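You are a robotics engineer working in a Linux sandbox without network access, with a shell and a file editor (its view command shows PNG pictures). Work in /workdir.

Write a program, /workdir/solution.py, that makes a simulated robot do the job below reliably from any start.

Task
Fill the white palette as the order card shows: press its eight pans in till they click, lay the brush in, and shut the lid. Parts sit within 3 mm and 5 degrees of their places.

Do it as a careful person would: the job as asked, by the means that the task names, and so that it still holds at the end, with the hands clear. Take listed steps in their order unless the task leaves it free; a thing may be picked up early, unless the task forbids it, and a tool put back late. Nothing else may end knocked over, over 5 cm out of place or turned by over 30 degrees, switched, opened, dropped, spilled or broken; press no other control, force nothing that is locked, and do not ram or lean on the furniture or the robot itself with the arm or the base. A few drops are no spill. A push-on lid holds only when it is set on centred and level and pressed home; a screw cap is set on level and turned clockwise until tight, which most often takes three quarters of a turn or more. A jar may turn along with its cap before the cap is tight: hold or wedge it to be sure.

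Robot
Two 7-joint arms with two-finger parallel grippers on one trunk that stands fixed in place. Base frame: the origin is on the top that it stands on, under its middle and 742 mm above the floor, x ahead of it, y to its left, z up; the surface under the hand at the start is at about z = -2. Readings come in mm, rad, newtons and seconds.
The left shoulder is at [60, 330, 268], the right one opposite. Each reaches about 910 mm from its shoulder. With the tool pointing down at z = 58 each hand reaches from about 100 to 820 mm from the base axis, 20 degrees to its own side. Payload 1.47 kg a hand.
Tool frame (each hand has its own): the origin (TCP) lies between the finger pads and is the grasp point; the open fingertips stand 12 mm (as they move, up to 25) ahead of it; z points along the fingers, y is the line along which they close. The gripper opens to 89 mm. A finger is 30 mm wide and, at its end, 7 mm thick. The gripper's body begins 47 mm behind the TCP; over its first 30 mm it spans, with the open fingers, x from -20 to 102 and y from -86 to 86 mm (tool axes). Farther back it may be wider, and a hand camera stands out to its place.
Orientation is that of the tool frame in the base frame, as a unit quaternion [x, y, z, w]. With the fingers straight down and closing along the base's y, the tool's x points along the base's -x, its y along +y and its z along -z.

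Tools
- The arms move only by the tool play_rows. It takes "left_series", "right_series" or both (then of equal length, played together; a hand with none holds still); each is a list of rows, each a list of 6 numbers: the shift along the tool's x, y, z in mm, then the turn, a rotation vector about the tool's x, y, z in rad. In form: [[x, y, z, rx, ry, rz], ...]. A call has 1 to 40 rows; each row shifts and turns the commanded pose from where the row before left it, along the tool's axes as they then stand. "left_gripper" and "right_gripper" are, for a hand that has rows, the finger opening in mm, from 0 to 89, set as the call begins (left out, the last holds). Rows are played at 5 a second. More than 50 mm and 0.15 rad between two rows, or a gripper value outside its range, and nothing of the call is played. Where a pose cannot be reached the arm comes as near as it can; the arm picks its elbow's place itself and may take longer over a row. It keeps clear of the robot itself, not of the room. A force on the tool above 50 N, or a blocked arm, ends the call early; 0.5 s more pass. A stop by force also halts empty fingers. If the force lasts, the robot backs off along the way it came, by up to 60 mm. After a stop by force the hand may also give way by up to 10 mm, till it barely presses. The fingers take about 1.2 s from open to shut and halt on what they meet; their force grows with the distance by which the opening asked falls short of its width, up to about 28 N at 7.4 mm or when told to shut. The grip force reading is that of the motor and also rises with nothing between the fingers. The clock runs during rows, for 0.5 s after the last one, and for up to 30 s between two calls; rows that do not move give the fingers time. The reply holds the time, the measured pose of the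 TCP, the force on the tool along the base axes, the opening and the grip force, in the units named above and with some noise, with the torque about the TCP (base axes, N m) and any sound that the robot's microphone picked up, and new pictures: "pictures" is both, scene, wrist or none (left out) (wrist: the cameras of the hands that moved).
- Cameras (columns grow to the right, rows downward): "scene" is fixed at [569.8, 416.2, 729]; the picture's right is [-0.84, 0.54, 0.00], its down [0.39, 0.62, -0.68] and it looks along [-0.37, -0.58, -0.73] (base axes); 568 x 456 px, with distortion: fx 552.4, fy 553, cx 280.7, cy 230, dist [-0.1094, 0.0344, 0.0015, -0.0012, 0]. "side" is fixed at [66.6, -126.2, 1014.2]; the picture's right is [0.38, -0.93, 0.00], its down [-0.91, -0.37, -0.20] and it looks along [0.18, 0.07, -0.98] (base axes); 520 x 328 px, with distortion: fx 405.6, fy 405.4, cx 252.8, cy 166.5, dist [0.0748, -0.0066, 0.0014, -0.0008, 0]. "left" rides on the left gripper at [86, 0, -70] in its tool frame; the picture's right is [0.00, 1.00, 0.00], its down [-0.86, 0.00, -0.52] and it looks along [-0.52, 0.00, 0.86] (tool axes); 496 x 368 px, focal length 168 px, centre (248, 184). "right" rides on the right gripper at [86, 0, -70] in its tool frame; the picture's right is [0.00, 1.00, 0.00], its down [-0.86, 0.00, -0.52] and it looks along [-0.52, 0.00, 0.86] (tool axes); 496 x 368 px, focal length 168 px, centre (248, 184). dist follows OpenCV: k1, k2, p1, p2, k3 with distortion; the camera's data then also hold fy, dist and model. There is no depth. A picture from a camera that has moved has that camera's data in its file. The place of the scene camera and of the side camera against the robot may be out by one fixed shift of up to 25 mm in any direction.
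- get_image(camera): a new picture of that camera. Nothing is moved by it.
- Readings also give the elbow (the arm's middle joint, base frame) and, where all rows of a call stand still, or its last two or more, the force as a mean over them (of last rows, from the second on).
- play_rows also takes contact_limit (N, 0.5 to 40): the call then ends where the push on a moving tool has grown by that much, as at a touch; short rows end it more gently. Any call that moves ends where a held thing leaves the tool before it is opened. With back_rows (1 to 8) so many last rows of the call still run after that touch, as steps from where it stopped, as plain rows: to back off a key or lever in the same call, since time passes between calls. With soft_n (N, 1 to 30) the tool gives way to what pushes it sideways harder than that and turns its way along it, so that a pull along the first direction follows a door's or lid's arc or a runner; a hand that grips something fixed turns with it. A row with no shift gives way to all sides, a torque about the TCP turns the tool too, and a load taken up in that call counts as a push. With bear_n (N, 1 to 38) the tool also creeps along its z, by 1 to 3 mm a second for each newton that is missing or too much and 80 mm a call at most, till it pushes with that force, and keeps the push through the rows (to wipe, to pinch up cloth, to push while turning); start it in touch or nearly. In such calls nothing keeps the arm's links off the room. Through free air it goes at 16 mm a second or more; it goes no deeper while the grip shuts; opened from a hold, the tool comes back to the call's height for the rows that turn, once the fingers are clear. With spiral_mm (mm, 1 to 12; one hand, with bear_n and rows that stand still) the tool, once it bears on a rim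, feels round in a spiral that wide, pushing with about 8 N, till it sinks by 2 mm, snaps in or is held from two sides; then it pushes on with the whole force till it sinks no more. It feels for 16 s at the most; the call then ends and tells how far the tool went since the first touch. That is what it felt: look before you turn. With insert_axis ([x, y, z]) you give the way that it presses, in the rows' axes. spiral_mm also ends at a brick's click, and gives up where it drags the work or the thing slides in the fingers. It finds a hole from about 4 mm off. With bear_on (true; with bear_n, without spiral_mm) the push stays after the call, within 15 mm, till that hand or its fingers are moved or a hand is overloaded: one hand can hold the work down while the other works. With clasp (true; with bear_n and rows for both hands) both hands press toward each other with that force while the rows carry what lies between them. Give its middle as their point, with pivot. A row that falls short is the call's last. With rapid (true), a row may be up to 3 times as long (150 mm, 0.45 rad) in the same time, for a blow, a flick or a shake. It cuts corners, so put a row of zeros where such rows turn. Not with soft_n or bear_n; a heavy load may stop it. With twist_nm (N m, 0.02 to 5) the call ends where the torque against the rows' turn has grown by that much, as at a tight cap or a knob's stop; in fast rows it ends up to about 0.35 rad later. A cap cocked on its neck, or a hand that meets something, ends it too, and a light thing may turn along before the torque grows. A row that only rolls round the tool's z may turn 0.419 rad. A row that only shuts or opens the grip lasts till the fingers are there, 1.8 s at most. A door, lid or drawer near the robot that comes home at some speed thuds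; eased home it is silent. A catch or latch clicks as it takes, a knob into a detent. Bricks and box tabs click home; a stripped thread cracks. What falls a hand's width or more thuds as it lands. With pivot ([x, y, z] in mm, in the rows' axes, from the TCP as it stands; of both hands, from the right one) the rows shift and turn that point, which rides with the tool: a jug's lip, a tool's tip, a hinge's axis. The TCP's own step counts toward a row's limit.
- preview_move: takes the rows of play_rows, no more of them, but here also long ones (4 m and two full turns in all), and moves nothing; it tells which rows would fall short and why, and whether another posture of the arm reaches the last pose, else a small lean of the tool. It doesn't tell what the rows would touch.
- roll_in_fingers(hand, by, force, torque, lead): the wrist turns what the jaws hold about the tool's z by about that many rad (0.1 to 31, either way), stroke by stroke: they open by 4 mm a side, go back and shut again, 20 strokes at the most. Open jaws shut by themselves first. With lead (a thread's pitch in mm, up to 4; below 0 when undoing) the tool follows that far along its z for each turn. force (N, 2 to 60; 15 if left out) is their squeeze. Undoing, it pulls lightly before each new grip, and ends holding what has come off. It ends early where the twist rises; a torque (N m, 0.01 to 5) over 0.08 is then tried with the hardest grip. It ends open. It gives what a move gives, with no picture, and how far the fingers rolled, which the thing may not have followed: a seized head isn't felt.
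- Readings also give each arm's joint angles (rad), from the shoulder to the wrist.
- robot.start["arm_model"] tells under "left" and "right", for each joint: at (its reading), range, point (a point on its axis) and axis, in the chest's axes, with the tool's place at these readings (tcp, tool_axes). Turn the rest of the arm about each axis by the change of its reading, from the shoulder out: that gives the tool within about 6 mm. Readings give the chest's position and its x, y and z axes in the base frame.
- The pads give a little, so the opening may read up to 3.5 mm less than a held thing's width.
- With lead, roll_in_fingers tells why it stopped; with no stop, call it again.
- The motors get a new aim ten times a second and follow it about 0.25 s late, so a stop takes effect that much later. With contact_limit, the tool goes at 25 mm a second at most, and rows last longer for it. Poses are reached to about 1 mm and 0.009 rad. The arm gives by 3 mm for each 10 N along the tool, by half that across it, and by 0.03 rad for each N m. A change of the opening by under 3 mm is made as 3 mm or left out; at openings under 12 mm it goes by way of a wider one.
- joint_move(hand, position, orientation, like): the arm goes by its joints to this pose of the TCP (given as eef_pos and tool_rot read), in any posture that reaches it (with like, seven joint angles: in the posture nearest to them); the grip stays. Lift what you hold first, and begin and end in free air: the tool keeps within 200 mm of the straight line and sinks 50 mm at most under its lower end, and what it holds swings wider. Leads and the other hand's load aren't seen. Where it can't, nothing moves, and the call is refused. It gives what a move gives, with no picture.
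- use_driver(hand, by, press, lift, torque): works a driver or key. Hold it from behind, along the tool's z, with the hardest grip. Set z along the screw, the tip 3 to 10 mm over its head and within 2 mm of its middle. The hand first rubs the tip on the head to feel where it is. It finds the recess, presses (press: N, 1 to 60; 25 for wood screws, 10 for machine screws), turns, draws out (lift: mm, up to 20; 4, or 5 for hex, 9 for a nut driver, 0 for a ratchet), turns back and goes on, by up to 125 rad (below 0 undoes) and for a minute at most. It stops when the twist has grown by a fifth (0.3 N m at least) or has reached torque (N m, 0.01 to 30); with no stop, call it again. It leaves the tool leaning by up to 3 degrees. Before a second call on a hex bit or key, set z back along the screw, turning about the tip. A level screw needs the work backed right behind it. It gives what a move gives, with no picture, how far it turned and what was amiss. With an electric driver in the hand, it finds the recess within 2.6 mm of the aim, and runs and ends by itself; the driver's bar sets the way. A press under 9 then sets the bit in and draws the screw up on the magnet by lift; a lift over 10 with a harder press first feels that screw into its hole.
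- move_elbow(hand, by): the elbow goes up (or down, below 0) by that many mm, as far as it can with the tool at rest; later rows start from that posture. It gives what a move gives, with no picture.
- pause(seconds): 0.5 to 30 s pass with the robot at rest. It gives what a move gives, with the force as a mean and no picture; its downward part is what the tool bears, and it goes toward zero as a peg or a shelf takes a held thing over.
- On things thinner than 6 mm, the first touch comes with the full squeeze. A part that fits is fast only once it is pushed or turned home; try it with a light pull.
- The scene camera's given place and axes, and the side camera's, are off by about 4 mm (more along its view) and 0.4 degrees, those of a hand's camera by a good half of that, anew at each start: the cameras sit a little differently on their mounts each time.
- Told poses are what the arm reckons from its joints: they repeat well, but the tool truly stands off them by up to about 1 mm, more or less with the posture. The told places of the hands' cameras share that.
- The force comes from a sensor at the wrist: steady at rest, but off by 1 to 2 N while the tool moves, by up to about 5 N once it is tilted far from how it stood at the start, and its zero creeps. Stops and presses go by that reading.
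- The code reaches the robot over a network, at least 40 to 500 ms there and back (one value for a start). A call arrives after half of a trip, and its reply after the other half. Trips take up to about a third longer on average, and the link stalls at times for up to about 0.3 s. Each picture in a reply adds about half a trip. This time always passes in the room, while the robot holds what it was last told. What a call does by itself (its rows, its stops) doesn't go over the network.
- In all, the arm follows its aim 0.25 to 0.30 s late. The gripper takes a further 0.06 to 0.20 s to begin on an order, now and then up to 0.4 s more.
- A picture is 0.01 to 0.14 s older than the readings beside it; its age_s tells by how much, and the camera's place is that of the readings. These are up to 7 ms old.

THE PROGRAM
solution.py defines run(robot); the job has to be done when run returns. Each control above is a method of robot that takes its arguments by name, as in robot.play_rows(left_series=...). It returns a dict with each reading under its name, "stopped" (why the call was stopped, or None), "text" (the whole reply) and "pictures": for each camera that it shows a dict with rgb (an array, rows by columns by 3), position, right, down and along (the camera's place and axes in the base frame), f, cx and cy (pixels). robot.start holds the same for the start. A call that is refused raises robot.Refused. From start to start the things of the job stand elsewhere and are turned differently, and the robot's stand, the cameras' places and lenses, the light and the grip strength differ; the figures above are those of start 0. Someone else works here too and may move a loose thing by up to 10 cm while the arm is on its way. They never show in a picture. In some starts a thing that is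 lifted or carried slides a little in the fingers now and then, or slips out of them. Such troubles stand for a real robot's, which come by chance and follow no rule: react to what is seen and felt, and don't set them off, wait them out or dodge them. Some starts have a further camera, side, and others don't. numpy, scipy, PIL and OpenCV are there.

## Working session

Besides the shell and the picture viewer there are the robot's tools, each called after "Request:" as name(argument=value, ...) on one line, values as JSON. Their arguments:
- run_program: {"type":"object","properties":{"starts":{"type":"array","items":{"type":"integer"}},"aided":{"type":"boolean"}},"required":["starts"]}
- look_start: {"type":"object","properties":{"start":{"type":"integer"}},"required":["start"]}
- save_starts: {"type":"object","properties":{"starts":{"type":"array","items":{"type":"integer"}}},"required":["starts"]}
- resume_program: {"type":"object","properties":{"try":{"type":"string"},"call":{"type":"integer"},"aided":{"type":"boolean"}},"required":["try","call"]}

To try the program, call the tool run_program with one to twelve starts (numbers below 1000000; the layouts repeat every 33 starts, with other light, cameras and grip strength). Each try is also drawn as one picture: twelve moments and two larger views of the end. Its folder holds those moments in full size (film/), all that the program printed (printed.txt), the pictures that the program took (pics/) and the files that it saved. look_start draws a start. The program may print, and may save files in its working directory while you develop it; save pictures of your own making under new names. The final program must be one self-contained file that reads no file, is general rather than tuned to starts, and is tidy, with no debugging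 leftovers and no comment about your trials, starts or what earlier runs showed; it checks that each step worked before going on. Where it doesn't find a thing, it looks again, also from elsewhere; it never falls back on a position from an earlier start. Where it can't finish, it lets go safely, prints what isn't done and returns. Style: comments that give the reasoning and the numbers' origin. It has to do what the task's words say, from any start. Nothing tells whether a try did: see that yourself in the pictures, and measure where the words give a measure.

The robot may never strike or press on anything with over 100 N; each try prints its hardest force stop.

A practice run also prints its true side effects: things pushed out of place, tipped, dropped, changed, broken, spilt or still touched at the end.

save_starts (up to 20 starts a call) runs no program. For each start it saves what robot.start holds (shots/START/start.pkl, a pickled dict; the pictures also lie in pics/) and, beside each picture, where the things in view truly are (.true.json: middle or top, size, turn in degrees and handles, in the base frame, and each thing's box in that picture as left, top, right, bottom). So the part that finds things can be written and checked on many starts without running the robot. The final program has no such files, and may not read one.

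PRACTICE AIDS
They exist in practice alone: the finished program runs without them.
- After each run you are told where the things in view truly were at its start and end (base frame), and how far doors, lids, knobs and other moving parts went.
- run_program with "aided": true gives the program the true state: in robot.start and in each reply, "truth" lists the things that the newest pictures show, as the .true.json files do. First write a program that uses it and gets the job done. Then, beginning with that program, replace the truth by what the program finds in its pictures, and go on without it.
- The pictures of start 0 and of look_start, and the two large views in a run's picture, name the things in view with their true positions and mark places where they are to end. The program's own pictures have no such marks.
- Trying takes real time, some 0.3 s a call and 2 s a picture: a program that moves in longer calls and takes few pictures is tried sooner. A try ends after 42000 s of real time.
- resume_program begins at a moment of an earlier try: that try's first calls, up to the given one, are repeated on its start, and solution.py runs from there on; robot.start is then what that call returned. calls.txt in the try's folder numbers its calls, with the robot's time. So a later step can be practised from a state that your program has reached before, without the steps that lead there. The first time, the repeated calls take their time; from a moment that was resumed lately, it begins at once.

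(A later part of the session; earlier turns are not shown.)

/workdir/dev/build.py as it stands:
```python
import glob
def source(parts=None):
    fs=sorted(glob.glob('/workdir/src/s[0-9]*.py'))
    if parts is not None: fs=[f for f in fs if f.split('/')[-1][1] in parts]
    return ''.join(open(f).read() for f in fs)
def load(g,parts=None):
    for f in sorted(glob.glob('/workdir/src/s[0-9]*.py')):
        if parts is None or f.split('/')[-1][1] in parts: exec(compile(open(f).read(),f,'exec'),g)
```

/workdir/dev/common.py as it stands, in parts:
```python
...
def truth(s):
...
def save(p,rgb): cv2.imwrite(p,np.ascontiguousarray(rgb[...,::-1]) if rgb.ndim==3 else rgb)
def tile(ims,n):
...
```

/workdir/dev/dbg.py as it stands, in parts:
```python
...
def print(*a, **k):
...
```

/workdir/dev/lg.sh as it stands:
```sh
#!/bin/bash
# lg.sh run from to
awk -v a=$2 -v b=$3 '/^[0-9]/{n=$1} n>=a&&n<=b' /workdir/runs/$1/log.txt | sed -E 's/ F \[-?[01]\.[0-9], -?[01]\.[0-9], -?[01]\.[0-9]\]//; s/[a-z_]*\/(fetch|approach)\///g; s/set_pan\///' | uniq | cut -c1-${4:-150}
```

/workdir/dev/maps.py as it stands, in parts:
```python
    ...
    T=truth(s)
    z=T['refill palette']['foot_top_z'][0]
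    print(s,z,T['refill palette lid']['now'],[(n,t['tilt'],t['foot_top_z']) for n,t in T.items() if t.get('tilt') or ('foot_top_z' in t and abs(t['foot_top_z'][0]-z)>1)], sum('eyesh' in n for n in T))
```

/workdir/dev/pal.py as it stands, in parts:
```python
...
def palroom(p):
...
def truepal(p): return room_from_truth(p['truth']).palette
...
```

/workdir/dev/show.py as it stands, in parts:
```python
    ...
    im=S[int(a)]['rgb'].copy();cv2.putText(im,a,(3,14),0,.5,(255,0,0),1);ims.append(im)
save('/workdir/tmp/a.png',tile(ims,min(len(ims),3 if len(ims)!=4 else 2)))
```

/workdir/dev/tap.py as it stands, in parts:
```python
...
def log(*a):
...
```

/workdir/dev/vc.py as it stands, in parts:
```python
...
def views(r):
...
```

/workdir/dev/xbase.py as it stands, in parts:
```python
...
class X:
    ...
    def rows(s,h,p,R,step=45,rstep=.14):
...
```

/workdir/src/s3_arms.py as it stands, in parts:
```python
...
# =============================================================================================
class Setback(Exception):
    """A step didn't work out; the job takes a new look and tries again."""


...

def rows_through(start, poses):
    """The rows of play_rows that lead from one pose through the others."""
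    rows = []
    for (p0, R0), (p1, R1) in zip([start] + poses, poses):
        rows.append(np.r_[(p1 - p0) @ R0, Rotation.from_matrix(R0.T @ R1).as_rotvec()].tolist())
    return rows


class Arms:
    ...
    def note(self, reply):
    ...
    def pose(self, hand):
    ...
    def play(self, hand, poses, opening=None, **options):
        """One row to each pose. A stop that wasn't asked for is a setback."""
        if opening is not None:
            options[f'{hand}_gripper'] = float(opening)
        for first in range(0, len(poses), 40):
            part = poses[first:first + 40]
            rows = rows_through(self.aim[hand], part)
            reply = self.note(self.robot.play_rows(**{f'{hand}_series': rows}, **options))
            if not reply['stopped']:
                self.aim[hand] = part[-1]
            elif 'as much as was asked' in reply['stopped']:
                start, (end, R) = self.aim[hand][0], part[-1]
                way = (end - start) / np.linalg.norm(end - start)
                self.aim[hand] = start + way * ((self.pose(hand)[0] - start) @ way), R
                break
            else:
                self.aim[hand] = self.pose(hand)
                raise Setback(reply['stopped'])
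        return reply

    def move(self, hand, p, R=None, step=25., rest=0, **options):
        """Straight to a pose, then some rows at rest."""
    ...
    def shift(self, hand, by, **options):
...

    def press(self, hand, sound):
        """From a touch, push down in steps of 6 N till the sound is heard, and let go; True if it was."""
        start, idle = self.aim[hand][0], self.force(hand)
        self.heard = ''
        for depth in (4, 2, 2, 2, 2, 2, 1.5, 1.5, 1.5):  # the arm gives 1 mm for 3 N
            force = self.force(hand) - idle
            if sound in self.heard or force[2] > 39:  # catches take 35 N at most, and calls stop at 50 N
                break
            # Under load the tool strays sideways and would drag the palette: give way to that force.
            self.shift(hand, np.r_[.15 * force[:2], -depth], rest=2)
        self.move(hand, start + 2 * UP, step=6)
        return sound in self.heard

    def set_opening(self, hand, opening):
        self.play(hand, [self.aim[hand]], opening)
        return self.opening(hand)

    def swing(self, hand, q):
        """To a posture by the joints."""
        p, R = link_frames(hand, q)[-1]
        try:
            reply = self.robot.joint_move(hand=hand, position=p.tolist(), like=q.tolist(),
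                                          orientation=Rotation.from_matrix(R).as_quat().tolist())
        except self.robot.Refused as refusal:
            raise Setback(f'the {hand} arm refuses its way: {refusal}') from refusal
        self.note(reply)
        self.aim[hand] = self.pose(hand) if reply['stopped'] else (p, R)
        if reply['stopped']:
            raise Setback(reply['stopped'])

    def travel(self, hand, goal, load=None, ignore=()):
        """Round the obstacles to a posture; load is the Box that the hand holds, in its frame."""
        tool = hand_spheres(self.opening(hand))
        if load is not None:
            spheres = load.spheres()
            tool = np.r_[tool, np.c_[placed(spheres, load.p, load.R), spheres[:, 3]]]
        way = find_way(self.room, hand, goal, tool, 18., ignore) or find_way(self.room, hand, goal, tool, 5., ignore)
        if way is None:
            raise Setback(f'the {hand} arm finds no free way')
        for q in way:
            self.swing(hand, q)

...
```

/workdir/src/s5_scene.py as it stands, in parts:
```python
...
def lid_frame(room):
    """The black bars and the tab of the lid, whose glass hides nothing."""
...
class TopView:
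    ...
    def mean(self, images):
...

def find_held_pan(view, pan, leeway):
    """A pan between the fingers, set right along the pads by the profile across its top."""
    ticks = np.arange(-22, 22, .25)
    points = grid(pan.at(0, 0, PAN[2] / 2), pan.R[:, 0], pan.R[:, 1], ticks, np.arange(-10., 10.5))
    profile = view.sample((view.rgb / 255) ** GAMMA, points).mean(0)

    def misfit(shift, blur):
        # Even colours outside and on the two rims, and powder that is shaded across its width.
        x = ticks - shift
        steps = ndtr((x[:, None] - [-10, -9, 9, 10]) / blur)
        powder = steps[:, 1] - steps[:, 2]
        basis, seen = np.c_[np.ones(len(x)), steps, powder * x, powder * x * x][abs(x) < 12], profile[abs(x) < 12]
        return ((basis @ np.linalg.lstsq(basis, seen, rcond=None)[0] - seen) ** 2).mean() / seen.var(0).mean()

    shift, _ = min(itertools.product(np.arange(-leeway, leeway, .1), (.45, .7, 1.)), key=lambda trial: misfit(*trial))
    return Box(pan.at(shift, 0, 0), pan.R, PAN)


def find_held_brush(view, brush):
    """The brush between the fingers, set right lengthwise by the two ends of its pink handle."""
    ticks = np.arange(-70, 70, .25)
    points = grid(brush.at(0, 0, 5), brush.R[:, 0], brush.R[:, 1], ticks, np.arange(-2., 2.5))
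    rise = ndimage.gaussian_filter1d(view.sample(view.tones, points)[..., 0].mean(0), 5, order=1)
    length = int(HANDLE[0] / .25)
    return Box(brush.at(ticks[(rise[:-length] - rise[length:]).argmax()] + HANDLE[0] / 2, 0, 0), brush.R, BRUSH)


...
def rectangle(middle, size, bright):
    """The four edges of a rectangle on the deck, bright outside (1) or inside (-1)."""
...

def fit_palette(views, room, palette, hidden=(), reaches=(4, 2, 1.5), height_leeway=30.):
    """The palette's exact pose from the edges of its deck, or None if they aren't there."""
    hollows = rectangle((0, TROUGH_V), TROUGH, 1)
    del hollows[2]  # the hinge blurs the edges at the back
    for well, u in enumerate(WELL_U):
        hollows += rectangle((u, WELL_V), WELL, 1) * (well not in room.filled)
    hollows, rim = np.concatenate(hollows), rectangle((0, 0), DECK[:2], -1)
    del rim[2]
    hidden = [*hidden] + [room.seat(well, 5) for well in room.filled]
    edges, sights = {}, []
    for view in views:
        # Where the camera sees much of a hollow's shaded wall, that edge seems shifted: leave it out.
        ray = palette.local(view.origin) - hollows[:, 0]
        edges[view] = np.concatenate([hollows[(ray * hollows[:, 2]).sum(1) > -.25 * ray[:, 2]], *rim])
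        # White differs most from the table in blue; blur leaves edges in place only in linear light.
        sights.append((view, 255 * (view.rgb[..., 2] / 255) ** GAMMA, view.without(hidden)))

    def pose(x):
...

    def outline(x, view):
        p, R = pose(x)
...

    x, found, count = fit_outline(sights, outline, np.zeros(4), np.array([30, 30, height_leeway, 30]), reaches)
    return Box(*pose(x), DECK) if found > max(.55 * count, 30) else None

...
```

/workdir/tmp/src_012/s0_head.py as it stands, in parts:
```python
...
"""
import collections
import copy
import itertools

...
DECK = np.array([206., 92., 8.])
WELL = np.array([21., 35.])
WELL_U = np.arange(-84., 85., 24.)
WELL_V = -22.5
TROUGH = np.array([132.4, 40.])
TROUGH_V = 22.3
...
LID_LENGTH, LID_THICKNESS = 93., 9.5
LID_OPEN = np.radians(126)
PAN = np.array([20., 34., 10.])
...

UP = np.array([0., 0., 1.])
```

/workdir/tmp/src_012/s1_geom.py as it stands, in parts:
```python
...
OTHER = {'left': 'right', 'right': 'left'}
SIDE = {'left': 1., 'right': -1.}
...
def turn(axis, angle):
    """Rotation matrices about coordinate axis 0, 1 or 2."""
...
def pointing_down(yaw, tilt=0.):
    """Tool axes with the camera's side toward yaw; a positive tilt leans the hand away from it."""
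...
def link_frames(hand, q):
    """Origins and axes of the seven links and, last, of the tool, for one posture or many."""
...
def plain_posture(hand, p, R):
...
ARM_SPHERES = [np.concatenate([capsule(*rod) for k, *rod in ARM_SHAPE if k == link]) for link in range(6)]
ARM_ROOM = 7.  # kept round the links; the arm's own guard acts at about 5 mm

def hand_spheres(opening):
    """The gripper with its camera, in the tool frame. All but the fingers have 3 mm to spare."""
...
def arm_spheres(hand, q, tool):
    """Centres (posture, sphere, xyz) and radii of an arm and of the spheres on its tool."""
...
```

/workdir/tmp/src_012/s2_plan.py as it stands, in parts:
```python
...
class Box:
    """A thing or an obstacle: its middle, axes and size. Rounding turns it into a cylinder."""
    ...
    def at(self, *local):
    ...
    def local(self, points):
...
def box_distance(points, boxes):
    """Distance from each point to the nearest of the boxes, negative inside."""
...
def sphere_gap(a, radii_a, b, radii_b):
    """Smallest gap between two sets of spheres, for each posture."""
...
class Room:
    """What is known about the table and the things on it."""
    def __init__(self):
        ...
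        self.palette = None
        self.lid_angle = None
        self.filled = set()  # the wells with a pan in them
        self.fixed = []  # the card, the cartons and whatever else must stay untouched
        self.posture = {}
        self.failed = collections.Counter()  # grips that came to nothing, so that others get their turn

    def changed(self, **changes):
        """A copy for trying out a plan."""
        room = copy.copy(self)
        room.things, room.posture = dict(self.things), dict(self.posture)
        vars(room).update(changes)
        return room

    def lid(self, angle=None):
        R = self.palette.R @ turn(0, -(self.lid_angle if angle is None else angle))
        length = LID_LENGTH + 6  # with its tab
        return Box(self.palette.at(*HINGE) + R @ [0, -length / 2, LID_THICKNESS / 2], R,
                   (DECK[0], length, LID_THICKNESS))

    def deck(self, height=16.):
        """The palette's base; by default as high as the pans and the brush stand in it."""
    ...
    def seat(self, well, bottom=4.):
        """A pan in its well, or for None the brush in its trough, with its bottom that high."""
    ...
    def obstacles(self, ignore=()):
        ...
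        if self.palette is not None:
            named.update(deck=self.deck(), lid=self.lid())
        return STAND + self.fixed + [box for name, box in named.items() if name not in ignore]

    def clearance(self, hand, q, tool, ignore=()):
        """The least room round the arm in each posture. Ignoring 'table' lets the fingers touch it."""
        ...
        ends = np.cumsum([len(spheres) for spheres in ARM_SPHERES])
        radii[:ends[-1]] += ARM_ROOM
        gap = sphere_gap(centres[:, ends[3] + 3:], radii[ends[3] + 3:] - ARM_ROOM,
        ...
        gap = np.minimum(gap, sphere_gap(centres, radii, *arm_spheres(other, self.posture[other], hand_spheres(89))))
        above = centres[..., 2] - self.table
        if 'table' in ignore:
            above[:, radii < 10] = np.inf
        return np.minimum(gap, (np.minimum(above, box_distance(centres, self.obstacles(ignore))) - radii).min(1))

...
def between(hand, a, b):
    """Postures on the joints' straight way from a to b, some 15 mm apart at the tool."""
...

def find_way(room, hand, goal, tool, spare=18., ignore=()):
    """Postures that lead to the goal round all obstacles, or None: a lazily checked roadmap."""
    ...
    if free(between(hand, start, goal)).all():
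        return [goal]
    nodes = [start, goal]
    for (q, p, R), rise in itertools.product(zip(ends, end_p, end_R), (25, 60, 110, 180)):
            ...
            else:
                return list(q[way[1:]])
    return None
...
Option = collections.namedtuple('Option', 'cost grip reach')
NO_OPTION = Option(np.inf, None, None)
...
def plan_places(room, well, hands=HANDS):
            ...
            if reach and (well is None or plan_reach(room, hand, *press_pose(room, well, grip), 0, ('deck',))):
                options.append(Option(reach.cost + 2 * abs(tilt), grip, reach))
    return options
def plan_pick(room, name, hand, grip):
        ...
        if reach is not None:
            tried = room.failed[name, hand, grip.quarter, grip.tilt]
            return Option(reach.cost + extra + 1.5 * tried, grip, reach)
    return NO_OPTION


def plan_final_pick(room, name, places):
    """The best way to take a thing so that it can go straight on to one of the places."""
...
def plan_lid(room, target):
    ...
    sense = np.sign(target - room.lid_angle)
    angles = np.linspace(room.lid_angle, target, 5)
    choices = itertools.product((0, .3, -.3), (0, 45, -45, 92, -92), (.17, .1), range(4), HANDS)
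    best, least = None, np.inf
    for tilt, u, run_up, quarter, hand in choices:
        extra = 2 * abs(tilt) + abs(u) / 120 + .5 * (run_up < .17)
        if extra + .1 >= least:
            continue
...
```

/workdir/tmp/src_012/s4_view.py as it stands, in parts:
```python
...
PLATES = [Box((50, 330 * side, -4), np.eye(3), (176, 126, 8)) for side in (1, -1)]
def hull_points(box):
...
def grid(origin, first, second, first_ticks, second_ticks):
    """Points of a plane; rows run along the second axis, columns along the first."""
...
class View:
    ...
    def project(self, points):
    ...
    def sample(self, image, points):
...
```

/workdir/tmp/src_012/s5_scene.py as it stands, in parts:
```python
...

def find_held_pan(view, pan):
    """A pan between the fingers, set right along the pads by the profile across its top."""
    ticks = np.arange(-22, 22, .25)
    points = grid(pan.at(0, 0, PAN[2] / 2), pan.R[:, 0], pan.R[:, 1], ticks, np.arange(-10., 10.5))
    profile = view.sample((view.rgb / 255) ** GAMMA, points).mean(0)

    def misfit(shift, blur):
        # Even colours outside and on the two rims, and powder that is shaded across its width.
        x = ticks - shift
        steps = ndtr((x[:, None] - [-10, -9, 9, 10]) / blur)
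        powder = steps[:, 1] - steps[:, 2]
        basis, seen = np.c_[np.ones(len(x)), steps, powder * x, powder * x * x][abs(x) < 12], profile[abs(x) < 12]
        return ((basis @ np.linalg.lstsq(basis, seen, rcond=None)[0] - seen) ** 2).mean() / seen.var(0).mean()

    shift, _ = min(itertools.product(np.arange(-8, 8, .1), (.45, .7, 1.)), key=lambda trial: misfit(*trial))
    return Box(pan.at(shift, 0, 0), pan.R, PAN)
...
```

Request:
run_program(starts=[35], aided=true)

```text
start 35: the program ran to its end; ended at 63 s after 199 calls; force stops 0; side effects: none; picture: runs/014_start35/film.png
truly, at the start (base frame, mm): refill palette middle [307.0, -30.0, 5.0], turned 85.0 degrees; double brush middle [117.0, -213.0, 5.0], turned -34.0 degrees; white eyeshadow pan middle [89.0, 14.0, 4.0], turned -123.0 degrees; pink eyeshadow pan middle [162.0, 57.0, 4.0], turned -22.0 degrees; gold eyeshadow pan middle [309.0, 231.0, 4.0], turned 86.0 degrees; orange eyeshadow pan middle [201.0, -316.0, 4.0], turned 35.0 degrees; teal eyeshadow pan middle [357.0, 177.0, 4.0], turned 150.0 degrees; brown eyeshadow pan middle [272.0, -224.0, 4.0], turned 61.0 degrees; purple eyeshadow pan middle [213.0, -139.0, 4.0], turned 40.0 degrees; black eyeshadow pan middle [182.0, -86.0, 4.0], turned 44.0 degrees; refill palette lid middle [227.0, -23.0, 41.0], turned to 125.8 degrees (shut 0.0, open 135.0); order card middle [603.0, -16.0, 131.0], turned -79.0 degrees; green eyeshadow pan middle [190.0, -197.0, 4.0], turned -84.0 degrees; blue eyeshadow pan middle [174.0, 112.0, 4.0], turned -82.0 degrees; carton of empty palettes middle [458.0, 452.0, 54.0], turned -85.0 degrees; brush stand middle [299.0, -384.0, 6.0], turned 9.0 degrees
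truly, at the end (base frame, mm): refill palette middle [307.0, -30.0, 5.0], turned 85.0 degrees; double brush middle [117.0, -213.0, 5.0], turned -34.0 degrees; white eyeshadow pan middle [89.0, 14.0, 4.0], turned -123.0 degrees; pink eyeshadow pan middle [162.0, 57.0, 4.0], turned -22.0 degrees; gold eyeshadow pan middle [309.0, 231.0, 4.0], turned 86.0 degrees; orange eyeshadow pan middle [201.0, -316.0, 4.0], turned 35.0 degrees; teal eyeshadow pan middle [357.0, 177.0, 4.0], turned 150.0 degrees; brown eyeshadow pan middle [272.0, -224.0, 4.0], turned 61.0 degrees; purple eyeshadow pan middle [213.0, -139.0, 4.0], turned 40.0 degrees; black eyeshadow pan middle [182.0, -86.0, 4.0], turned 44.0 degrees; blotter cup middle [83.0, 918.0, 44.0], turned -61.0 degrees; blue eyeshadow pan middle [174.0, 112.0, 4.0], turned -82.0 degrees; refill palette lid middle [227.0, -23.0, 41.0], turned to 125.8 degrees (shut 0.0, open 135.0); carton of blotters middle [390.0, 805.0, 49.0], turned -90.0 degrees; carton of empty palettes middle [458.0, 452.0, 54.0], turned -85.0 degrees
truly, parts that move: refill palette lid turns from 0 (shut) to 135 (open) degrees: 125.8 at the start, 125.8 to 125.8 on the way, 125.8 at the end

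time 62.1 cpu 1
```

```bash
cd /workdir && cat > tmp/g.py <<'E'
exec(open('/workdir/dev/vc.py').read())
import re
G=pickle.load(open('/workdir/runs/014_start35/guard.pkl','rb'))
print(G[71][3][:500])
room=Room();room.table=-50;line='';D=[]
for i,(h,x,y,t,post) in enumerate(G):
    m=re.search(r'rows? (\d+)',t) if 'would fall short' in t else None
    z=250-10*(int(m[1])-1) if m else None
    why='b' if "robot's body" in t[:400] else 'o' if 'other arm' in t else 's' if m else ''
    room.posture=post;zs=np.arange(250,19,-10);Q=[plain_posture(h,np.array([x,y,zz]),pointing_down(0.)) for zz in zs]
    g=[room.clearance(h,q[None],hand_spheres(26),('table',))[0] if q is not None else -1 for q in Q];mz=next((zz for zz,a in zip(zs,g) if a<0),None)
    if x==-20: line='%s %4d '%(h[0],y)
    line+='%4s%1s/%-4s'%(z or '.',why,mz or '.')
    if x==180: print(line)
E
python tmp/g.py
```

```text
left hand would fall short: row 1, 2, 3, 4, 5, 6, 7, 8, 9, 10, 11, 12, 13, 14, 15, 16, 17, 18, 19, 20, 21, 22, 23, 24 (row 1: the arm would meet the other arm; short by 34.0 mm and 0.0 rad; no clear posture reaches the last pose from here; it does with the tool turned by [-0.262, 0.0, 0.0] rad about the base axes)
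l  150    . /50     . /70     . /80     . /80     . /90     . /80     . /80     . /70     . /50     . /.      . /.   
l   90   50b/70    50b/80    50b/70     . /70     . /60     . /60     . /.      . /.      . /.      . /.      . /.   
l    0  250b/250  250b/250  220b/250  140b/190   70b/140    . /140    . /50     . /50     . /.      . /.      . /.   
l  -90  140b/150   50b/80    50b/70     . /70     . /60     . /60     . /.      . /.      . /.      . /.      . /.   
l -130    . /70     . /.      . /.      . /.      . /.      . /.      . /.      . /.      . /.      . /.      . /.   
l -170    . /.      . /.      . /.      . /.      . /.      . /.      . /.      . /.      . /.      . /.      . /.   
l -210  250o/.    250o/.    250o/.    250o/.    250o/.    250o/.    250o/.     40b/.      . /.      . /.      . /.   
l -250  250o/60   250o/250  250o/250  250o/250  250o/250  250o/250  250o/250  250o/200  230o/.    190o/.      . /.   
r -150    . /.      . /.      . /.      . /.      . /.      . /20     . /.      . /.      . /.      . /.      . /.   
r  -90   40b/70    50b/80    40b/70     . /70     . /60     . /60     . /.      . /.      . /.      . /.      . /.   
r    0  250b/250  250b/250  220b/250  140b/190   70b/140    . /140    . /50     . /50     . /.      . /.      . /.   
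r   90  140b/150   50b/80    50b/70     . /70     . /60     . /60     . /.      . /.      . /.      . /.      . /.   
r  130    . /70     . /.      . /.      . /.      . /.      . /.      . /.      . /.      . /.      . /.      . /.   
r  170    . /.      . /.      . /.      . /.      . /.      . /.      . /.      . /.      . /.      . /.      . /.   
r  210  250o/.    250o/.    250o/.    250o/.    250o/.    250o/.    250o/.    230o/.      . /.      . /.      . /.   
r  250  250o/60   250o/250  250o/250  250o/250  250o/250  250o/250  250o/250  250o/200  230o/.    190o/.      . /.   
```

```bash
cd /workdir && cat > tmp/g2.py <<'E'
exec(open('/workdir/dev/vc.py').read())
import re
G=pickle.load(open('/workdir/runs/014_start35/guard.pkl','rb'))
def gaps(h,q,post,op=26):
    c,r=arm_spheres(h,q,hand_spheres(op));c2,r2=arm_spheres(OTHER[h],post[OTHER[h]],hand_spheres(89))
    d=np.linalg.norm(c[0][:,None]-c2[0],axis=2)-r[:,None]-r2;i,j=np.unravel_index(d.argmin(),d.shape)
    return '%.0f'%d.min(),c[0][i].round(),r[i],c2[0][j].round()
for h,x,y,t,post in G:
    if y*SIDE[h] in(-170,-210) and x in(-20,20,60,100,120,140):
        m=re.search(r'\(row (\d+): the arm would meet the (.*?); short by ([\d.]+)',t);rows=re.search(r'short: row ([\d, ]+)',t)
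        z=250-10*(int(m[1])-1) if m else 250
        print(h[0],x,y,z,m and (m[2],m[3]),rows and rows[1].replace(', ',',')[-30:],*gaps(h,plain_posture(h,np.array([x,y,z]),pointing_down(0.)),post))
print(post)
E
python tmp/g2.py; grep -E 'park/travel/swing r' runs/013_start35/log.txt | awk '$1<373' | tail -1
```

```text
l -20 -170.0 250 None None 77 [ -20. -212.  385.] 16.0 [  38. -337.  376.]
l 20 -170.0 250 None None 60 [  20. -210.  294.] 20.0 [  60. -330.  268.]
l 60 -170.0 250 None None 54 [  60. -210.  294.] 20.0 [  60. -330.  268.]
l 100 -170.0 250 None None 60 [ 100. -210.  294.] 20.0 [  60. -330.  268.]
l 120 -170.0 250 None None 68 [ 120. -210.  294.] 20.0 [  60. -330.  268.]
l 140 -170.0 250 None None 78 [ 140. -210.  294.] 20.0 [  60. -330.  268.]
l -20 -210.0 250 ('other arm', '133.0') 15,16,17,18,19,20,21,22,23,24  42 [ -20. -252.  385.] 16.0 [  33. -338.  405.]
l 20 -210.0 250 ('other arm', '94.0') 15,16,17,18,19,20,21,22,23,24  24 [  20. -250.  294.] 20.0 [  60. -330.  268.]
l 60 -210.0 250 ('other arm', '54.0') 15,16,17,18,19,20,21,22,23,24  15 [  60. -250.  294.] 20.0 [  60. -330.  268.]
l 100 -210.0 250 ('other arm', '14.0') 15,16,17,18,19,20,21,22,23,24  24 [ 100. -250.  294.] 20.0 [  60. -330.  268.]
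l 120 -210.0 40 ("robot's body", '5.0') 22,23,24  26 [ 120. -256.  108.] 20.0 [  60. -330.  118.]
l 140 -210.0 250 None None 47 [ 140. -250.  294.] 20.0 [  60. -330.  268.]
r -20 170.0 250 None None 77 [-20. 212. 385.] 16.0 [ 38. 337. 376.]
r 20 170.0 250 None None 60 [ 20. 210. 294.] 20.0 [ 60. 330. 268.]
r 60 170.0 250 None None 54 [ 60. 210. 294.] 20.0 [ 60. 330. 268.]
r 100 170.0 250 None None 60 [100. 210. 294.] 20.0 [ 60. 330. 268.]
r 120 170.0 250 None None 68 [120. 210. 294.] 20.0 [ 60. 330. 268.]
r 140 170.0 250 None None 78 [140. 210. 294.] 20.0 [ 60. 330. 268.]
r -20 210.0 250 ('other arm', '135.0') 15,16,17,18,19,20,21,22,23,24  42 [-20. 252. 385.] 16.0 [ 32. 338. 405.]
r 20 210.0 250 ('other arm', '94.0') 15,16,17,18,19,20,21,22,23,24  24 [ 20. 250. 294.] 20.0 [ 60. 330. 268.]
r 60 210.0 250 ('other arm', '54.0') 15,16,17,18,19,20,21,22,23,24  15 [ 60. 250. 294.] 20.0 [ 60. 330. 268.]
r 100 210.0 250 ('other arm', '15.0') 15,16,17,18,19,20,21,22,23,24  24 [100. 250. 294.] 20.0 [ 60. 330. 268.]
r 120 210.0 230 ('other arm', '5.0') 15,16,17,18,19,20,21,22,23,24  31 [120. 256. 298.] 20.0 [ 60. 330. 268.]
r 140 210.0 250 None None 47 [140. 250. 294.] 20.0 [ 60. 330. 268.]
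{'left': array([-2.85,  0.21,  1.25,  1.94,  0.05,  1.14, -0.04]), 'right': array([ 1.29,  0.44,  0.05,  1.4 , -0.03,  1.31,  1.35])}
312 513.2 et_pan/fetch/pick/approach/park/travel/swing r [63.1, -819.9, 239.4] F [0.4, -0.2, 0.6] w 0.0 [-2.84  0.21  1.25  1.94  0.05  1.14 -0.04]
```

```bash
cd /workdir && grep -n -m1 REFUSED runs/013_start53/log.txt | cut -c1-20; awk '/^[0-9]/{n=$1} /REFUSED/{print n}' runs/013_start53/log.txt | uniq -c | head -8 | paste -sd' '; dev/lg.sh 013_start53 21 114 150 | grep -E 'travel|REFUSED|# plan|# aside|out of|!!' | grep -v 'refuses' | sed -E 's/[a-z_\/]*travel.swing//; s/joint_move .*//' | head -48; echo; dev/lg.sh 013_start55 200 260 150 | grep -E 'travel|REFUSED|# plan|# aside|out of' | sed -E 's/[a-z_\/]*travel.swing//; s/joint_move .*//' | head -14
```

```text
149:   REFUSED set_p
      1 114      41 115
22 48.8  l [98.4, 87.1, 121.5] w 88.9 [ 1.39 -0.68  0.02  2.94  0.02  0.87  2.06]
23 50.5  l [202.2, 15.1, 89.8] w 88.9 [ 1.02 -0.17  0.13  2.67  0.04  0.64  2.81]
25 55.5  l [213.3, -49.2, 89.4] w 88.9 [ 1.08  0.03  0.1   2.45 -0.01  0.65 -0.1 ]
27 58.4  l [271.2, -77.6, 83.8] w 88.9 [ 1.05  0.19  0.04  2.26 -0.01  0.69 -1.2 ]
   # plan white c5.79 r q0 t-0.45 s0 ASIDE open42 lid 100 1.4s
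   # plan pink c1.70 l q3 t-0.25 s0 ASIDE open34 lid 128 0.7s
   # plan gold c0.30 r q0 t0.00 s-4 final open48 lid 128 0.3s
   # plan orange c0.00 l q0 t0.00 s-4 final open48 lid 128 0.2s
   # plan teal c3.04 l q1 t-0.62 s0 ASIDE open34 lid 128 0.8s
   # plan brown c0.00 l q0 t0.00 s-4 final open48 lid 128 0.2s
   # plan purple c1.68 l q0 t0.25 s0 final open48 lid 100 0.9s
   # plan black none lid 128 0.9s
30 71.5  l [344.9, 36.3, 66.0] w 48.3 [ 0.92  0.09 -0.12  2.46  0.02  0.58  2.73]
38 84.9  l [223.8, 180.9, 71.4] w 33.9 [ 0.71 -0.63  0.04  3.09  0.04  0.68  2.38]
   # plan teal c3.04 l q1 t-0.62 s0 ASIDE open34 lid 128 0.7s
   # plan purple c1.73 l q0 t0.25 s0 final open48 lid 100 0.8s
57 114.4  l [289.2, 338.8, 119.2] w 0.0 [-0.06 -0.76  0.02  3.    0.02  0.91  2.18]
58 118.5  l [63.1, 819.7, 239.4] w 0.0 [-2.84  0.21  1.25  1.94  0.05  1.15 -0.04]
60 126.0  r [208.6, -94.4, 177.0] w 0.0 [ 1.   -0.63  0.    2.75  0.    1.02 -1.59]
61 127.8  r [66.9, 127.3, 115.9] w 0.0 [ 1.42  0.12  0.13  2.25 -0.03  0.78 -1.66]
   # plan purple c0.67 r q0 t0.25 s0 final open48 lid 100 0.4s
68 143.1  r [91.8, 120.9, 128.7] w 0.0 [ 1.53  0.07  0.06  2.28 -0.36  0.8   1.72]
69 144.3  r [91.5, 120.0, 67.6] w 0.0 [ 1.52  0.2   0.06  2.32 -0.44  0.64  1.82]
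78 158.8  r [91.4, 120.7, 178.5] w 33.9 [ 1.27 -0.02  0.34  2.22 -0.3   0.93  1.66]
79 161.0  r [220.3, 211.6, 134.3] w 33.9 [ 1.35  0.6  -0.05  1.45 -0.06  1.33  2.8 ]
80 162.2  r [219.9, 212.0, 74.2] w 33.9 [ 1.35  0.67 -0.05  1.51 -0.06  1.2   2.82]
   # plan teal c3.19 l q1 t-0.62 s0 ASIDE open34 lid 100 0.7s
   # plan black none lid 100 0.7s
100 194.8  r [251.6, -454.5, 121.4] w 0.0 [-0.6  -0.77  0.02  2.99  0.02  0.92  2.6 ]
101 198.7  r [63.4, -819.6, 239.0] w 0.0 [-2.84  0.21  1.25  1.94  0.05  1.15 -0.03]
102 203.4  l [140.8, 869.2, 223.5] w 0.0 [-1.39  0.26 -0.03  1.73  0.    1.16 -0.58]
103 207.4  l [305.5, 508.6, 172.0] w 0.0 [ 0.96  1.14 -2.25  2.92 -1.66 -1.21 -1.58]
104 209.2  l [306.2, 508.9, 61.9] w 0.0 [ 0.77  0.82 -1.61  3.13 -0.9  -1.05 -2.14]
   # aside c0.09 l q1 t-0.62 s0 ASIDE open30 [348. 146.  30.] 0.3s
113 235.6  l [306.2, 508.8, 121.7] w 19.9 [ 0.94  1.05 -2.04  3.04 -1.4  -1.13 -1.77]
114 237.0  l [306.7, 508.6, 241.7] w 19.9 [ 0.83  1.24 -2.39  2.74 -1.83 -1.45 -1.45]
   REFUSED  
   # aside c0.09 l q1 t-0.62 s0 ASIDE open30 [348. 146.  30.] 0.3s

   # plan gold c1.37 l q0 t0.25 s0 final open48 lid 100 0.5s
   # plan black c3.44 r q2 t0.00 s0 ASIDE open48 lid 46 0.8s
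204 390.2  r [292.8, -225.9, 133.2] w 0.0 [ 0.42 -0.66 -0.    2.9  -0.    0.9  -0.63]
205 394.9  r [63.4, -819.2, 238.6] w 0.0 [-2.85  0.21  1.26  1.94  0.05  1.14 -0.04]
207 400.5  l [333.5, 481.5, 129.3] w 48.0 [-0.31 -0.36 -0.05  2.71 -0.35  0.86  1.95]
208 401.8  l [333.7, 481.3, 68.8] w 48.0 [-0.35 -0.18 -0.04  2.76 -0.44  0.64  2.04]
216 416.2  l [341.4, 97.7, 72.5] w 33.9 [ 0.9   0.06 -0.13  2.44 -0.2   0.84  2.6 ]
239 452.3  l [288.6, 345.6, 120.1] w 0.0 [-0.08 -0.76  0.01  3.    0.01  0.91  2.42]
240 456.4  l [63.1, 820.0, 239.1] w 0.0 [-2.84  0.21  1.25  1.94  0.06  1.14 -0.05]
241 461.7  r [258.6, -170.0, 143.3] w 0.0 [ 0.66 -0.68  0.02  2.88  0.01  0.94 -0.05]
242 465.0  r [189.5, 348.7, 83.8] w 0.0 [ 1.37  0.96  0.03  1.01 -0.03  1.17 -0.43]
   # plan pink c0.87 r q0 t0.25 s0 final open48 lid 100 0.4s
   # plan black c3.51 r q2 t0.00 s0 ASIDE open48 lid 46 0.8s
   REFUSED  
```

```bash
cd /workdir && rm -rf tmp/src_013 && cp -r src tmp/src_013 && cat > dev/ed.py <<'E'
def ed(f,*pairs):
    p='/workdir/src/'+f if not f.startswith('/') else f;s=open(p).read()
    for a,b in zip(pairs[::2],pairs[1::2]):
        if isinstance(a,tuple):
            assert s.count(a[0])==1,(f,a[0],s.count(a[0]));i=s.index(a[0]);j=s.index(a[1],i+1) if a[1] else len(s);s=s[:i]+b+s[j:]
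        else:
            assert s.count(a)==1,(f,a,s.count(a));s=s.replace(a,b)
    open(p,'w').write(s)
E
cat > tmp/e.py <<'E'
exec(open('/workdir/dev/ed.py').read())
ed('s0_head.py','import collections\n','import collections\nimport contextlib\n',
'LID_OPEN = np.radians(126)','LID_OPEN, LID_STOP = np.radians([126, 135])')
ed('s1_geom.py',"ARM_ROOM = 7.  # kept round the links; the arm's own guard acts at about 5 mm",
"# The robot's own guard halts an arm about 5 mm from itself and 30 mm from the other arm.\nARM_ROOM, ROOM_BETWEEN_ARMS = 7., 33.")
ed('s2_plan.py',
"        self.lid_angle = None\n","        self.lid_angle = None\n        self.lid_sags = True  # left leaning back, it sinks to its stop as the palette is worked on\n",
("        self.failed = collections.Counter()","    def changed"),'''        self.failed = collections.Counter()

    @contextlib.contextmanager
    def trying(self, *way):
        """Counts a setback against a way of doing a step, given from the general to the particular."""
        try:
            yield
        except Setback:
            self.failed.update(way[:length] for length in range(2, len(way) + 1))
            raise

    def doubt(self, *way):
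        """What a way costs for the setbacks that it and its kin have had, so that others get their turn."""
        return .5 * sum(self.failed[way[:length]] for length in range(2, len(way) + 1))

''',
"            named.update(deck=self.deck(), lid=self.lid())\n","""            named.update(deck=self.deck(), lid=self.lid())
            if self.lid_sags and self.lid_angle > 1.9:
                named.update(sagged_lid=self.lid(LID_STOP))
""",
("        radii[:ends[-1]] += ARM_ROOM","        above = centres"),'''        gap = sphere_gap(centres[:, ends[3] + 3:], radii[ends[3] + 3:], centres[:, :ends[1]], radii[:ends[1]])
        padded = radii + ARM_ROOM * (np.arange(len(radii)) < ends[-1])
        gap = sphere_gap(centres[:, ends[3] + 3:], padded[ends[3] + 3:], centres[:, :ends[1]], radii[:ends[1]])
        centres, radii, padded = centres[:, ends[0]:], radii[ends[0]:], padded[ends[0]:]
        other = arm_spheres(OTHER[hand], self.posture[OTHER[hand]], hand_spheres(89))
        gap = np.minimum(gap, sphere_gap(centres, radii, *other) - ROOM_BETWEEN_ARMS)
'''.split('\n',1)[1],
"self.obstacles(ignore))) - radii).min(1))","self.obstacles(ignore))) - padded).min(1))",
"def find_way(room",'''def short_legs(hand, a, b):
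    """Stops on the joints' straight way from a to b, so close together that joint_move keeps to it.

    It would take a way of its own where the tool strays 200 mm from a line or sinks by 50 mm.
    """
    p = link_frames(hand, np.linspace(a, b, 17))[-1][0]
    if np.linalg.norm(p - np.linspace(p[0], p[-1], 17), axis=1).max() < 140 and p[:, 2].min() > p[[0, -1], 2].min() - 35:
        return [b]
    return short_legs(hand, a, (a + b) / 2) + short_legs(hand, (a + b) / 2, b)


def find_way(room''',
"        return [goal]\n","        return short_legs(hand, start, goal)\n",
"                return list(q[way[1:]])","                return [stop for i, j in zip(way, way[1:]) for stop in short_legs(hand, q[i], q[j])]",
"options.append(Option(reach.cost + 2 * abs(tilt), grip, reach))","options.append(Option(reach.cost + 2 * abs(tilt) + room.doubt(well, hand, tilt, quarter), grip, reach))",
("            tried = room.failed[name","    return NO_OPTION\n\n\ndef plan_final"),"            return Option(reach.cost + extra + room.doubt(name, hand, grip.tilt, grip.quarter), grip, reach)\n",
"+ .5 * (run_up < .17)\n","+ .5 * (run_up < .17) + room.doubt('lid', hand, u, quarter)\n",
"    angles = np.linspace(room.lid_angle, target, 5)\n","    angles = np.linspace(room.lid_angle, target, 5)\n    room = room.changed(lid_sags=False)\n",
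)
ed('s3_arms.py',("class Setback","def rows_through"),'',
("            if not reply['stopped']:","            elif 'as much"),'''            if 'out of reach' in reply['text']:
                self.aim[hand] = self.pose(hand)
                if reply['stopped'] or np.linalg.norm(self.aim[hand][0] - part[-1][0]) > 2:
                    raise Setback(f'the {hand} arm falls short')
            elif not reply['stopped']:
                self.aim[hand] = part[-1]
''',
("    def press(self","    def set_opening"),'''    def press(self, hand, sound):
        """From a touch, push down harder step by step till the sound is heard, and let go.

        Returns how low the TCP came.
        """
        start, idle = self.aim[hand][0], self.force(hand) * [1, 1, 0]
        for _ in range(20):
            force = self.force(hand) - idle
            if sound in self.heard or force[2] > 42:  # catches take about 35 N at most, and calls stop at 50 N
                break
            # A millimetre adds 3.3 N at most. Under load the tool also strays sideways and would
            # drag the palette, so it gives way to that force.
            self.shift(hand, np.r_[.15 * force[:2], -min(3.5, (47 - force[2]) / 3.3)], rest=2)
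        lowest = self.pose(hand)[0][2]
        self.move(hand, start + 2 * UP, step=6)
        return lowest

''',
("    def swing(self","    def travel"),'''    def swing(self, hand, q):
        """To a posture by the joints, or if that is refused, along the same way of the tool by rows."""
        p, R = link_frames(hand, q)[-1]
        try:
            reply = self.note(self.robot.joint_move(hand=hand, position=p.tolist(), like=q.tolist(),
                                                    orientation=Rotation.from_matrix(R).as_quat().tolist()))
        except self.robot.Refused:
            poses = list(zip(*link_frames(hand, between(hand, self.room.posture[hand], q)[1:])[-1]))
            for part in (poses[first:first + 40] for first in range(0, len(poses), 40)):
                rows = {f'{hand}_series': rows_through(self.aim[hand], part)}
                if 'would fall short' in self.robot.preview_move(**rows)['text']:
                    raise Setback(f'the {hand} arm refuses its way') from None
                self.play(hand, part)
            return
        self.aim[hand] = self.pose(hand) if reply['stopped'] else (p, R)
        if reply['stopped']:
            raise Setback(reply['stopped'])

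''')
ed('s0_head.py',"UP = np.array([0., 0., 1.])\n",'''UP = np.array([0., 0., 1.])


class Setback(Exception):
    """A step didn't work out; the job takes a new look and tries again."""
''')
ed('s5_scene.py',("def find_held_pan","def find_held_brush"),'''def find_held_pan(view, pan):
    """A pan between the fingers, set right along the pads by the edges of its powder, 18 mm apart."""
    ticks = np.arange(-20, 20, .1)
    points = grid(pan.at(0, 0, PAN[2] / 2), pan.R[:, 0], pan.R[:, 1], ticks, np.arange(-10., 10.5))
    profile = view.sample(view.rgb, points).mean(0)
    slope = np.linalg.norm(ndimage.gaussian_filter1d(profile, 3, axis=0, order=1), axis=1)
    # White powder has faint edges, so the calm between them counts as much as their strength.
    strength = np.log(slope / (profile.mean(1) + 10) + .003)
    score = np.roll(strength, 90) + np.roll(strength, -90) - 2 * ndimage.maximum_filter1d(strength, 125)
    middle = np.where(abs(ticks) < 8, score, -np.inf).argmax()
    ends = [ticks[end - 10 + slope[end - 10:end + 11].argmax()] for end in (middle - 90, middle + 90)]
    return Box(pan.at(np.mean(ends), 0, 0), pan.R, PAN)


''',
("    hollows = rectangle((0, TROUGH_V), TROUGH, 1)","        # White differs"),'''    # The hinge blurs the edges at the back, and the pans hide those of their wells.
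    sides = [side for outline in (rectangle((0, TROUGH_V), TROUGH, 1), rectangle((0, 0), DECK[:2], -1))
             for side in outline[:2] + outline[3:]]
    for well, u in enumerate(WELL_U):
        sides += rectangle((u, WELL_V), WELL, 1) * (well not in room.filled)
    sides, hidden = np.concatenate(sides), [*hidden] + [room.seat(well, 5) for well in room.filled]
    edges, sights = {}, []
    for view in views:
        # Where the camera sees much of the white wall under an edge, it seems shifted: leave it out.
        ray = palette.local(view.origin) - sides[:, 0]
        edges[view] = sides[(ray * sides[:, 2]).sum(1) > -.25 * ray[:, 2]]
''',
", reaches=(4, 2, 1.5), height_leeway=30.):","):",
"np.zeros(4), np.array([30, 30, height_leeway, 30]), reaches)","np.zeros(4), 30, (4, 2, 1.5))")
E
python tmp/e.py; cat > tmp/a.py <<'E'
exec(open('/workdir/dev/pal.py').read())
_fo=fit_outline
def fit_outline(*a):
    global FC;r=_fo(*a);FC=r[1:];return r
for r in sorted(x.split('/')[-1] for x in glob.glob('/workdir/runs/01[23]_*')):
  S,V=views(r)
  for p,v in zip(S,V):
    if 'pal' in p and 'survey' not in p['tag']:
        room,hid=palroom(p);tp=truepal(p);f=fit_palette([v],room,room.palette,hid)
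        off=np.linalg.norm(tp.p-room.palette.p)
        if f is None and off<8 or f and np.linalg.norm(f.p-tp.p)>2.6: print(r,p['n'],p['tag'][-12:],len(room.filled),'start off %.0f'%off,f and tp.local(f.p).round(1),FC)
        elif f is None:
            f=fit_palette([v],room,tp,hid+lid_frame(room));print(r,p['n'],p['tag'][-12:],'from truth',f and tp.local(f.p).round(1),FC)
E
python tmp/a.py 2>&1 | sed 's/np.int64//g'
```

```text
012_start0 142 et_pan/hover 3 start off 3 [-3.  -0.7 -0.3] ((127), (186))
012_start0 146 set_pan 3 start off 3 [-2.9 -0.9 -1.9] ((101), (137))
012_start0 177 et_pan/hover 4 start off 4 [ 2.3 -0.9 -0.9] ((132), (132))
012_start0 181 set_pan 4 start off 2 [ 3.  -0.7 -1. ] ((87), (88))
013_start35 410 id/swing_lid from truth [ 0.4 -0.   0.8] ((36), (53))
013_start35 417 ette/look_at from truth [-0.8  1.3  1.2] ((117), (120))
013_start35 419 ette/look_at from truth [ 1.  -0.9  1.7] ((122), (174))
013_start35 424 ette/look_at from truth [ 0.2 -0.3  0.2] ((169), (204))
013_start49 252 et_pan/hover 5 start off 8 [-0.8 -6.2  9.8] ((71), (120))
013_start61 633 ch/swing_lid 5 start off 4 [0.1 3.3 1.7] ((46), (47))
```

```bash
cd /workdir && python dev/feas.py > tmp/feas.txt 2>&1 & cd /workdir; cat > tmp/a.py <<'E'
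exec(open('/workdir/dev/pal.py').read())
ims=[]
S,V=views('013_start53')
t=S[-1]['truth']['black eyeshadow pan'];print(t)
c=np.array(t['centre'])
for p,v in sorted(zip(S,V),key=lambda pv:np.linalg.norm(pv[1].origin-c))[:3]:
    im=p['rgb'].copy();cv2.circle(im,tuple(v.project(c).astype(int).tolist()),25,(0,255,0));cv2.putText(im,str(p['n']),(3,14),0,.5,(255,0,0),1);ims.append(im)
save('tmp/a.png',tile(ims,3))
for s in range(33):
    T=truth(s);o=[]
    for n,t in T.items():
        if ('eyesh' in n or n=='double brush') and 'size' in t:
            b=Box(t['centre'],turn(2,np.radians(t['yaw'])),t['size']);P=hull_points(b);P[:,2]=-4
            d=box_distance(P,PLATES).min()
            if d<15 or ('eyesh' in n and t['tilt']>1): o.append((n.split()[0],t['centre'],t['tilt'],round(d)))
    if o: print(s,T['refill palette']['foot_top_z'][0],o)
E
python tmp/a.py
```

```text
{'name': 'black eyeshadow pan', 'centre': [-21.0, 391.0, 4.0], 'size': [20.0, 34.0, 10.0], 'yaw': -27.0, 'tilt': 0, 'foot_top_z': [-1.0, 9.0]}
0 -2.0 [('purple', [126.0, -236.0, 3.0], 0, 11)]
5 -6.0 [('double', [173.0, -385.0, 0.0], 0, -4)]
14 -1.0 [('brown', [152.0, -376.0, 4.0], 0, -3)]
20 -1.0 [('black', [-21.0, 391.0, 4.0], 0, -4)]
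21 -1.0 [('blue', [154.0, 298.0, 4.0], 0, -2)]
22 -9.0 [('pink', [169.0, 404.0, -4.0], 0, 14), ('brown', [148.0, 298.0, -4.0], 0, -4)]
25 -4.0 [('pink', [161.0, 383.0, 1.0], 0, 4)]
26 -6.0 [('double', [107.0, -191.0, 0.0], 0, 12)]
32 -6.0 [('orange', [59.0, -416.0, -1.0], 0, 10)]
```

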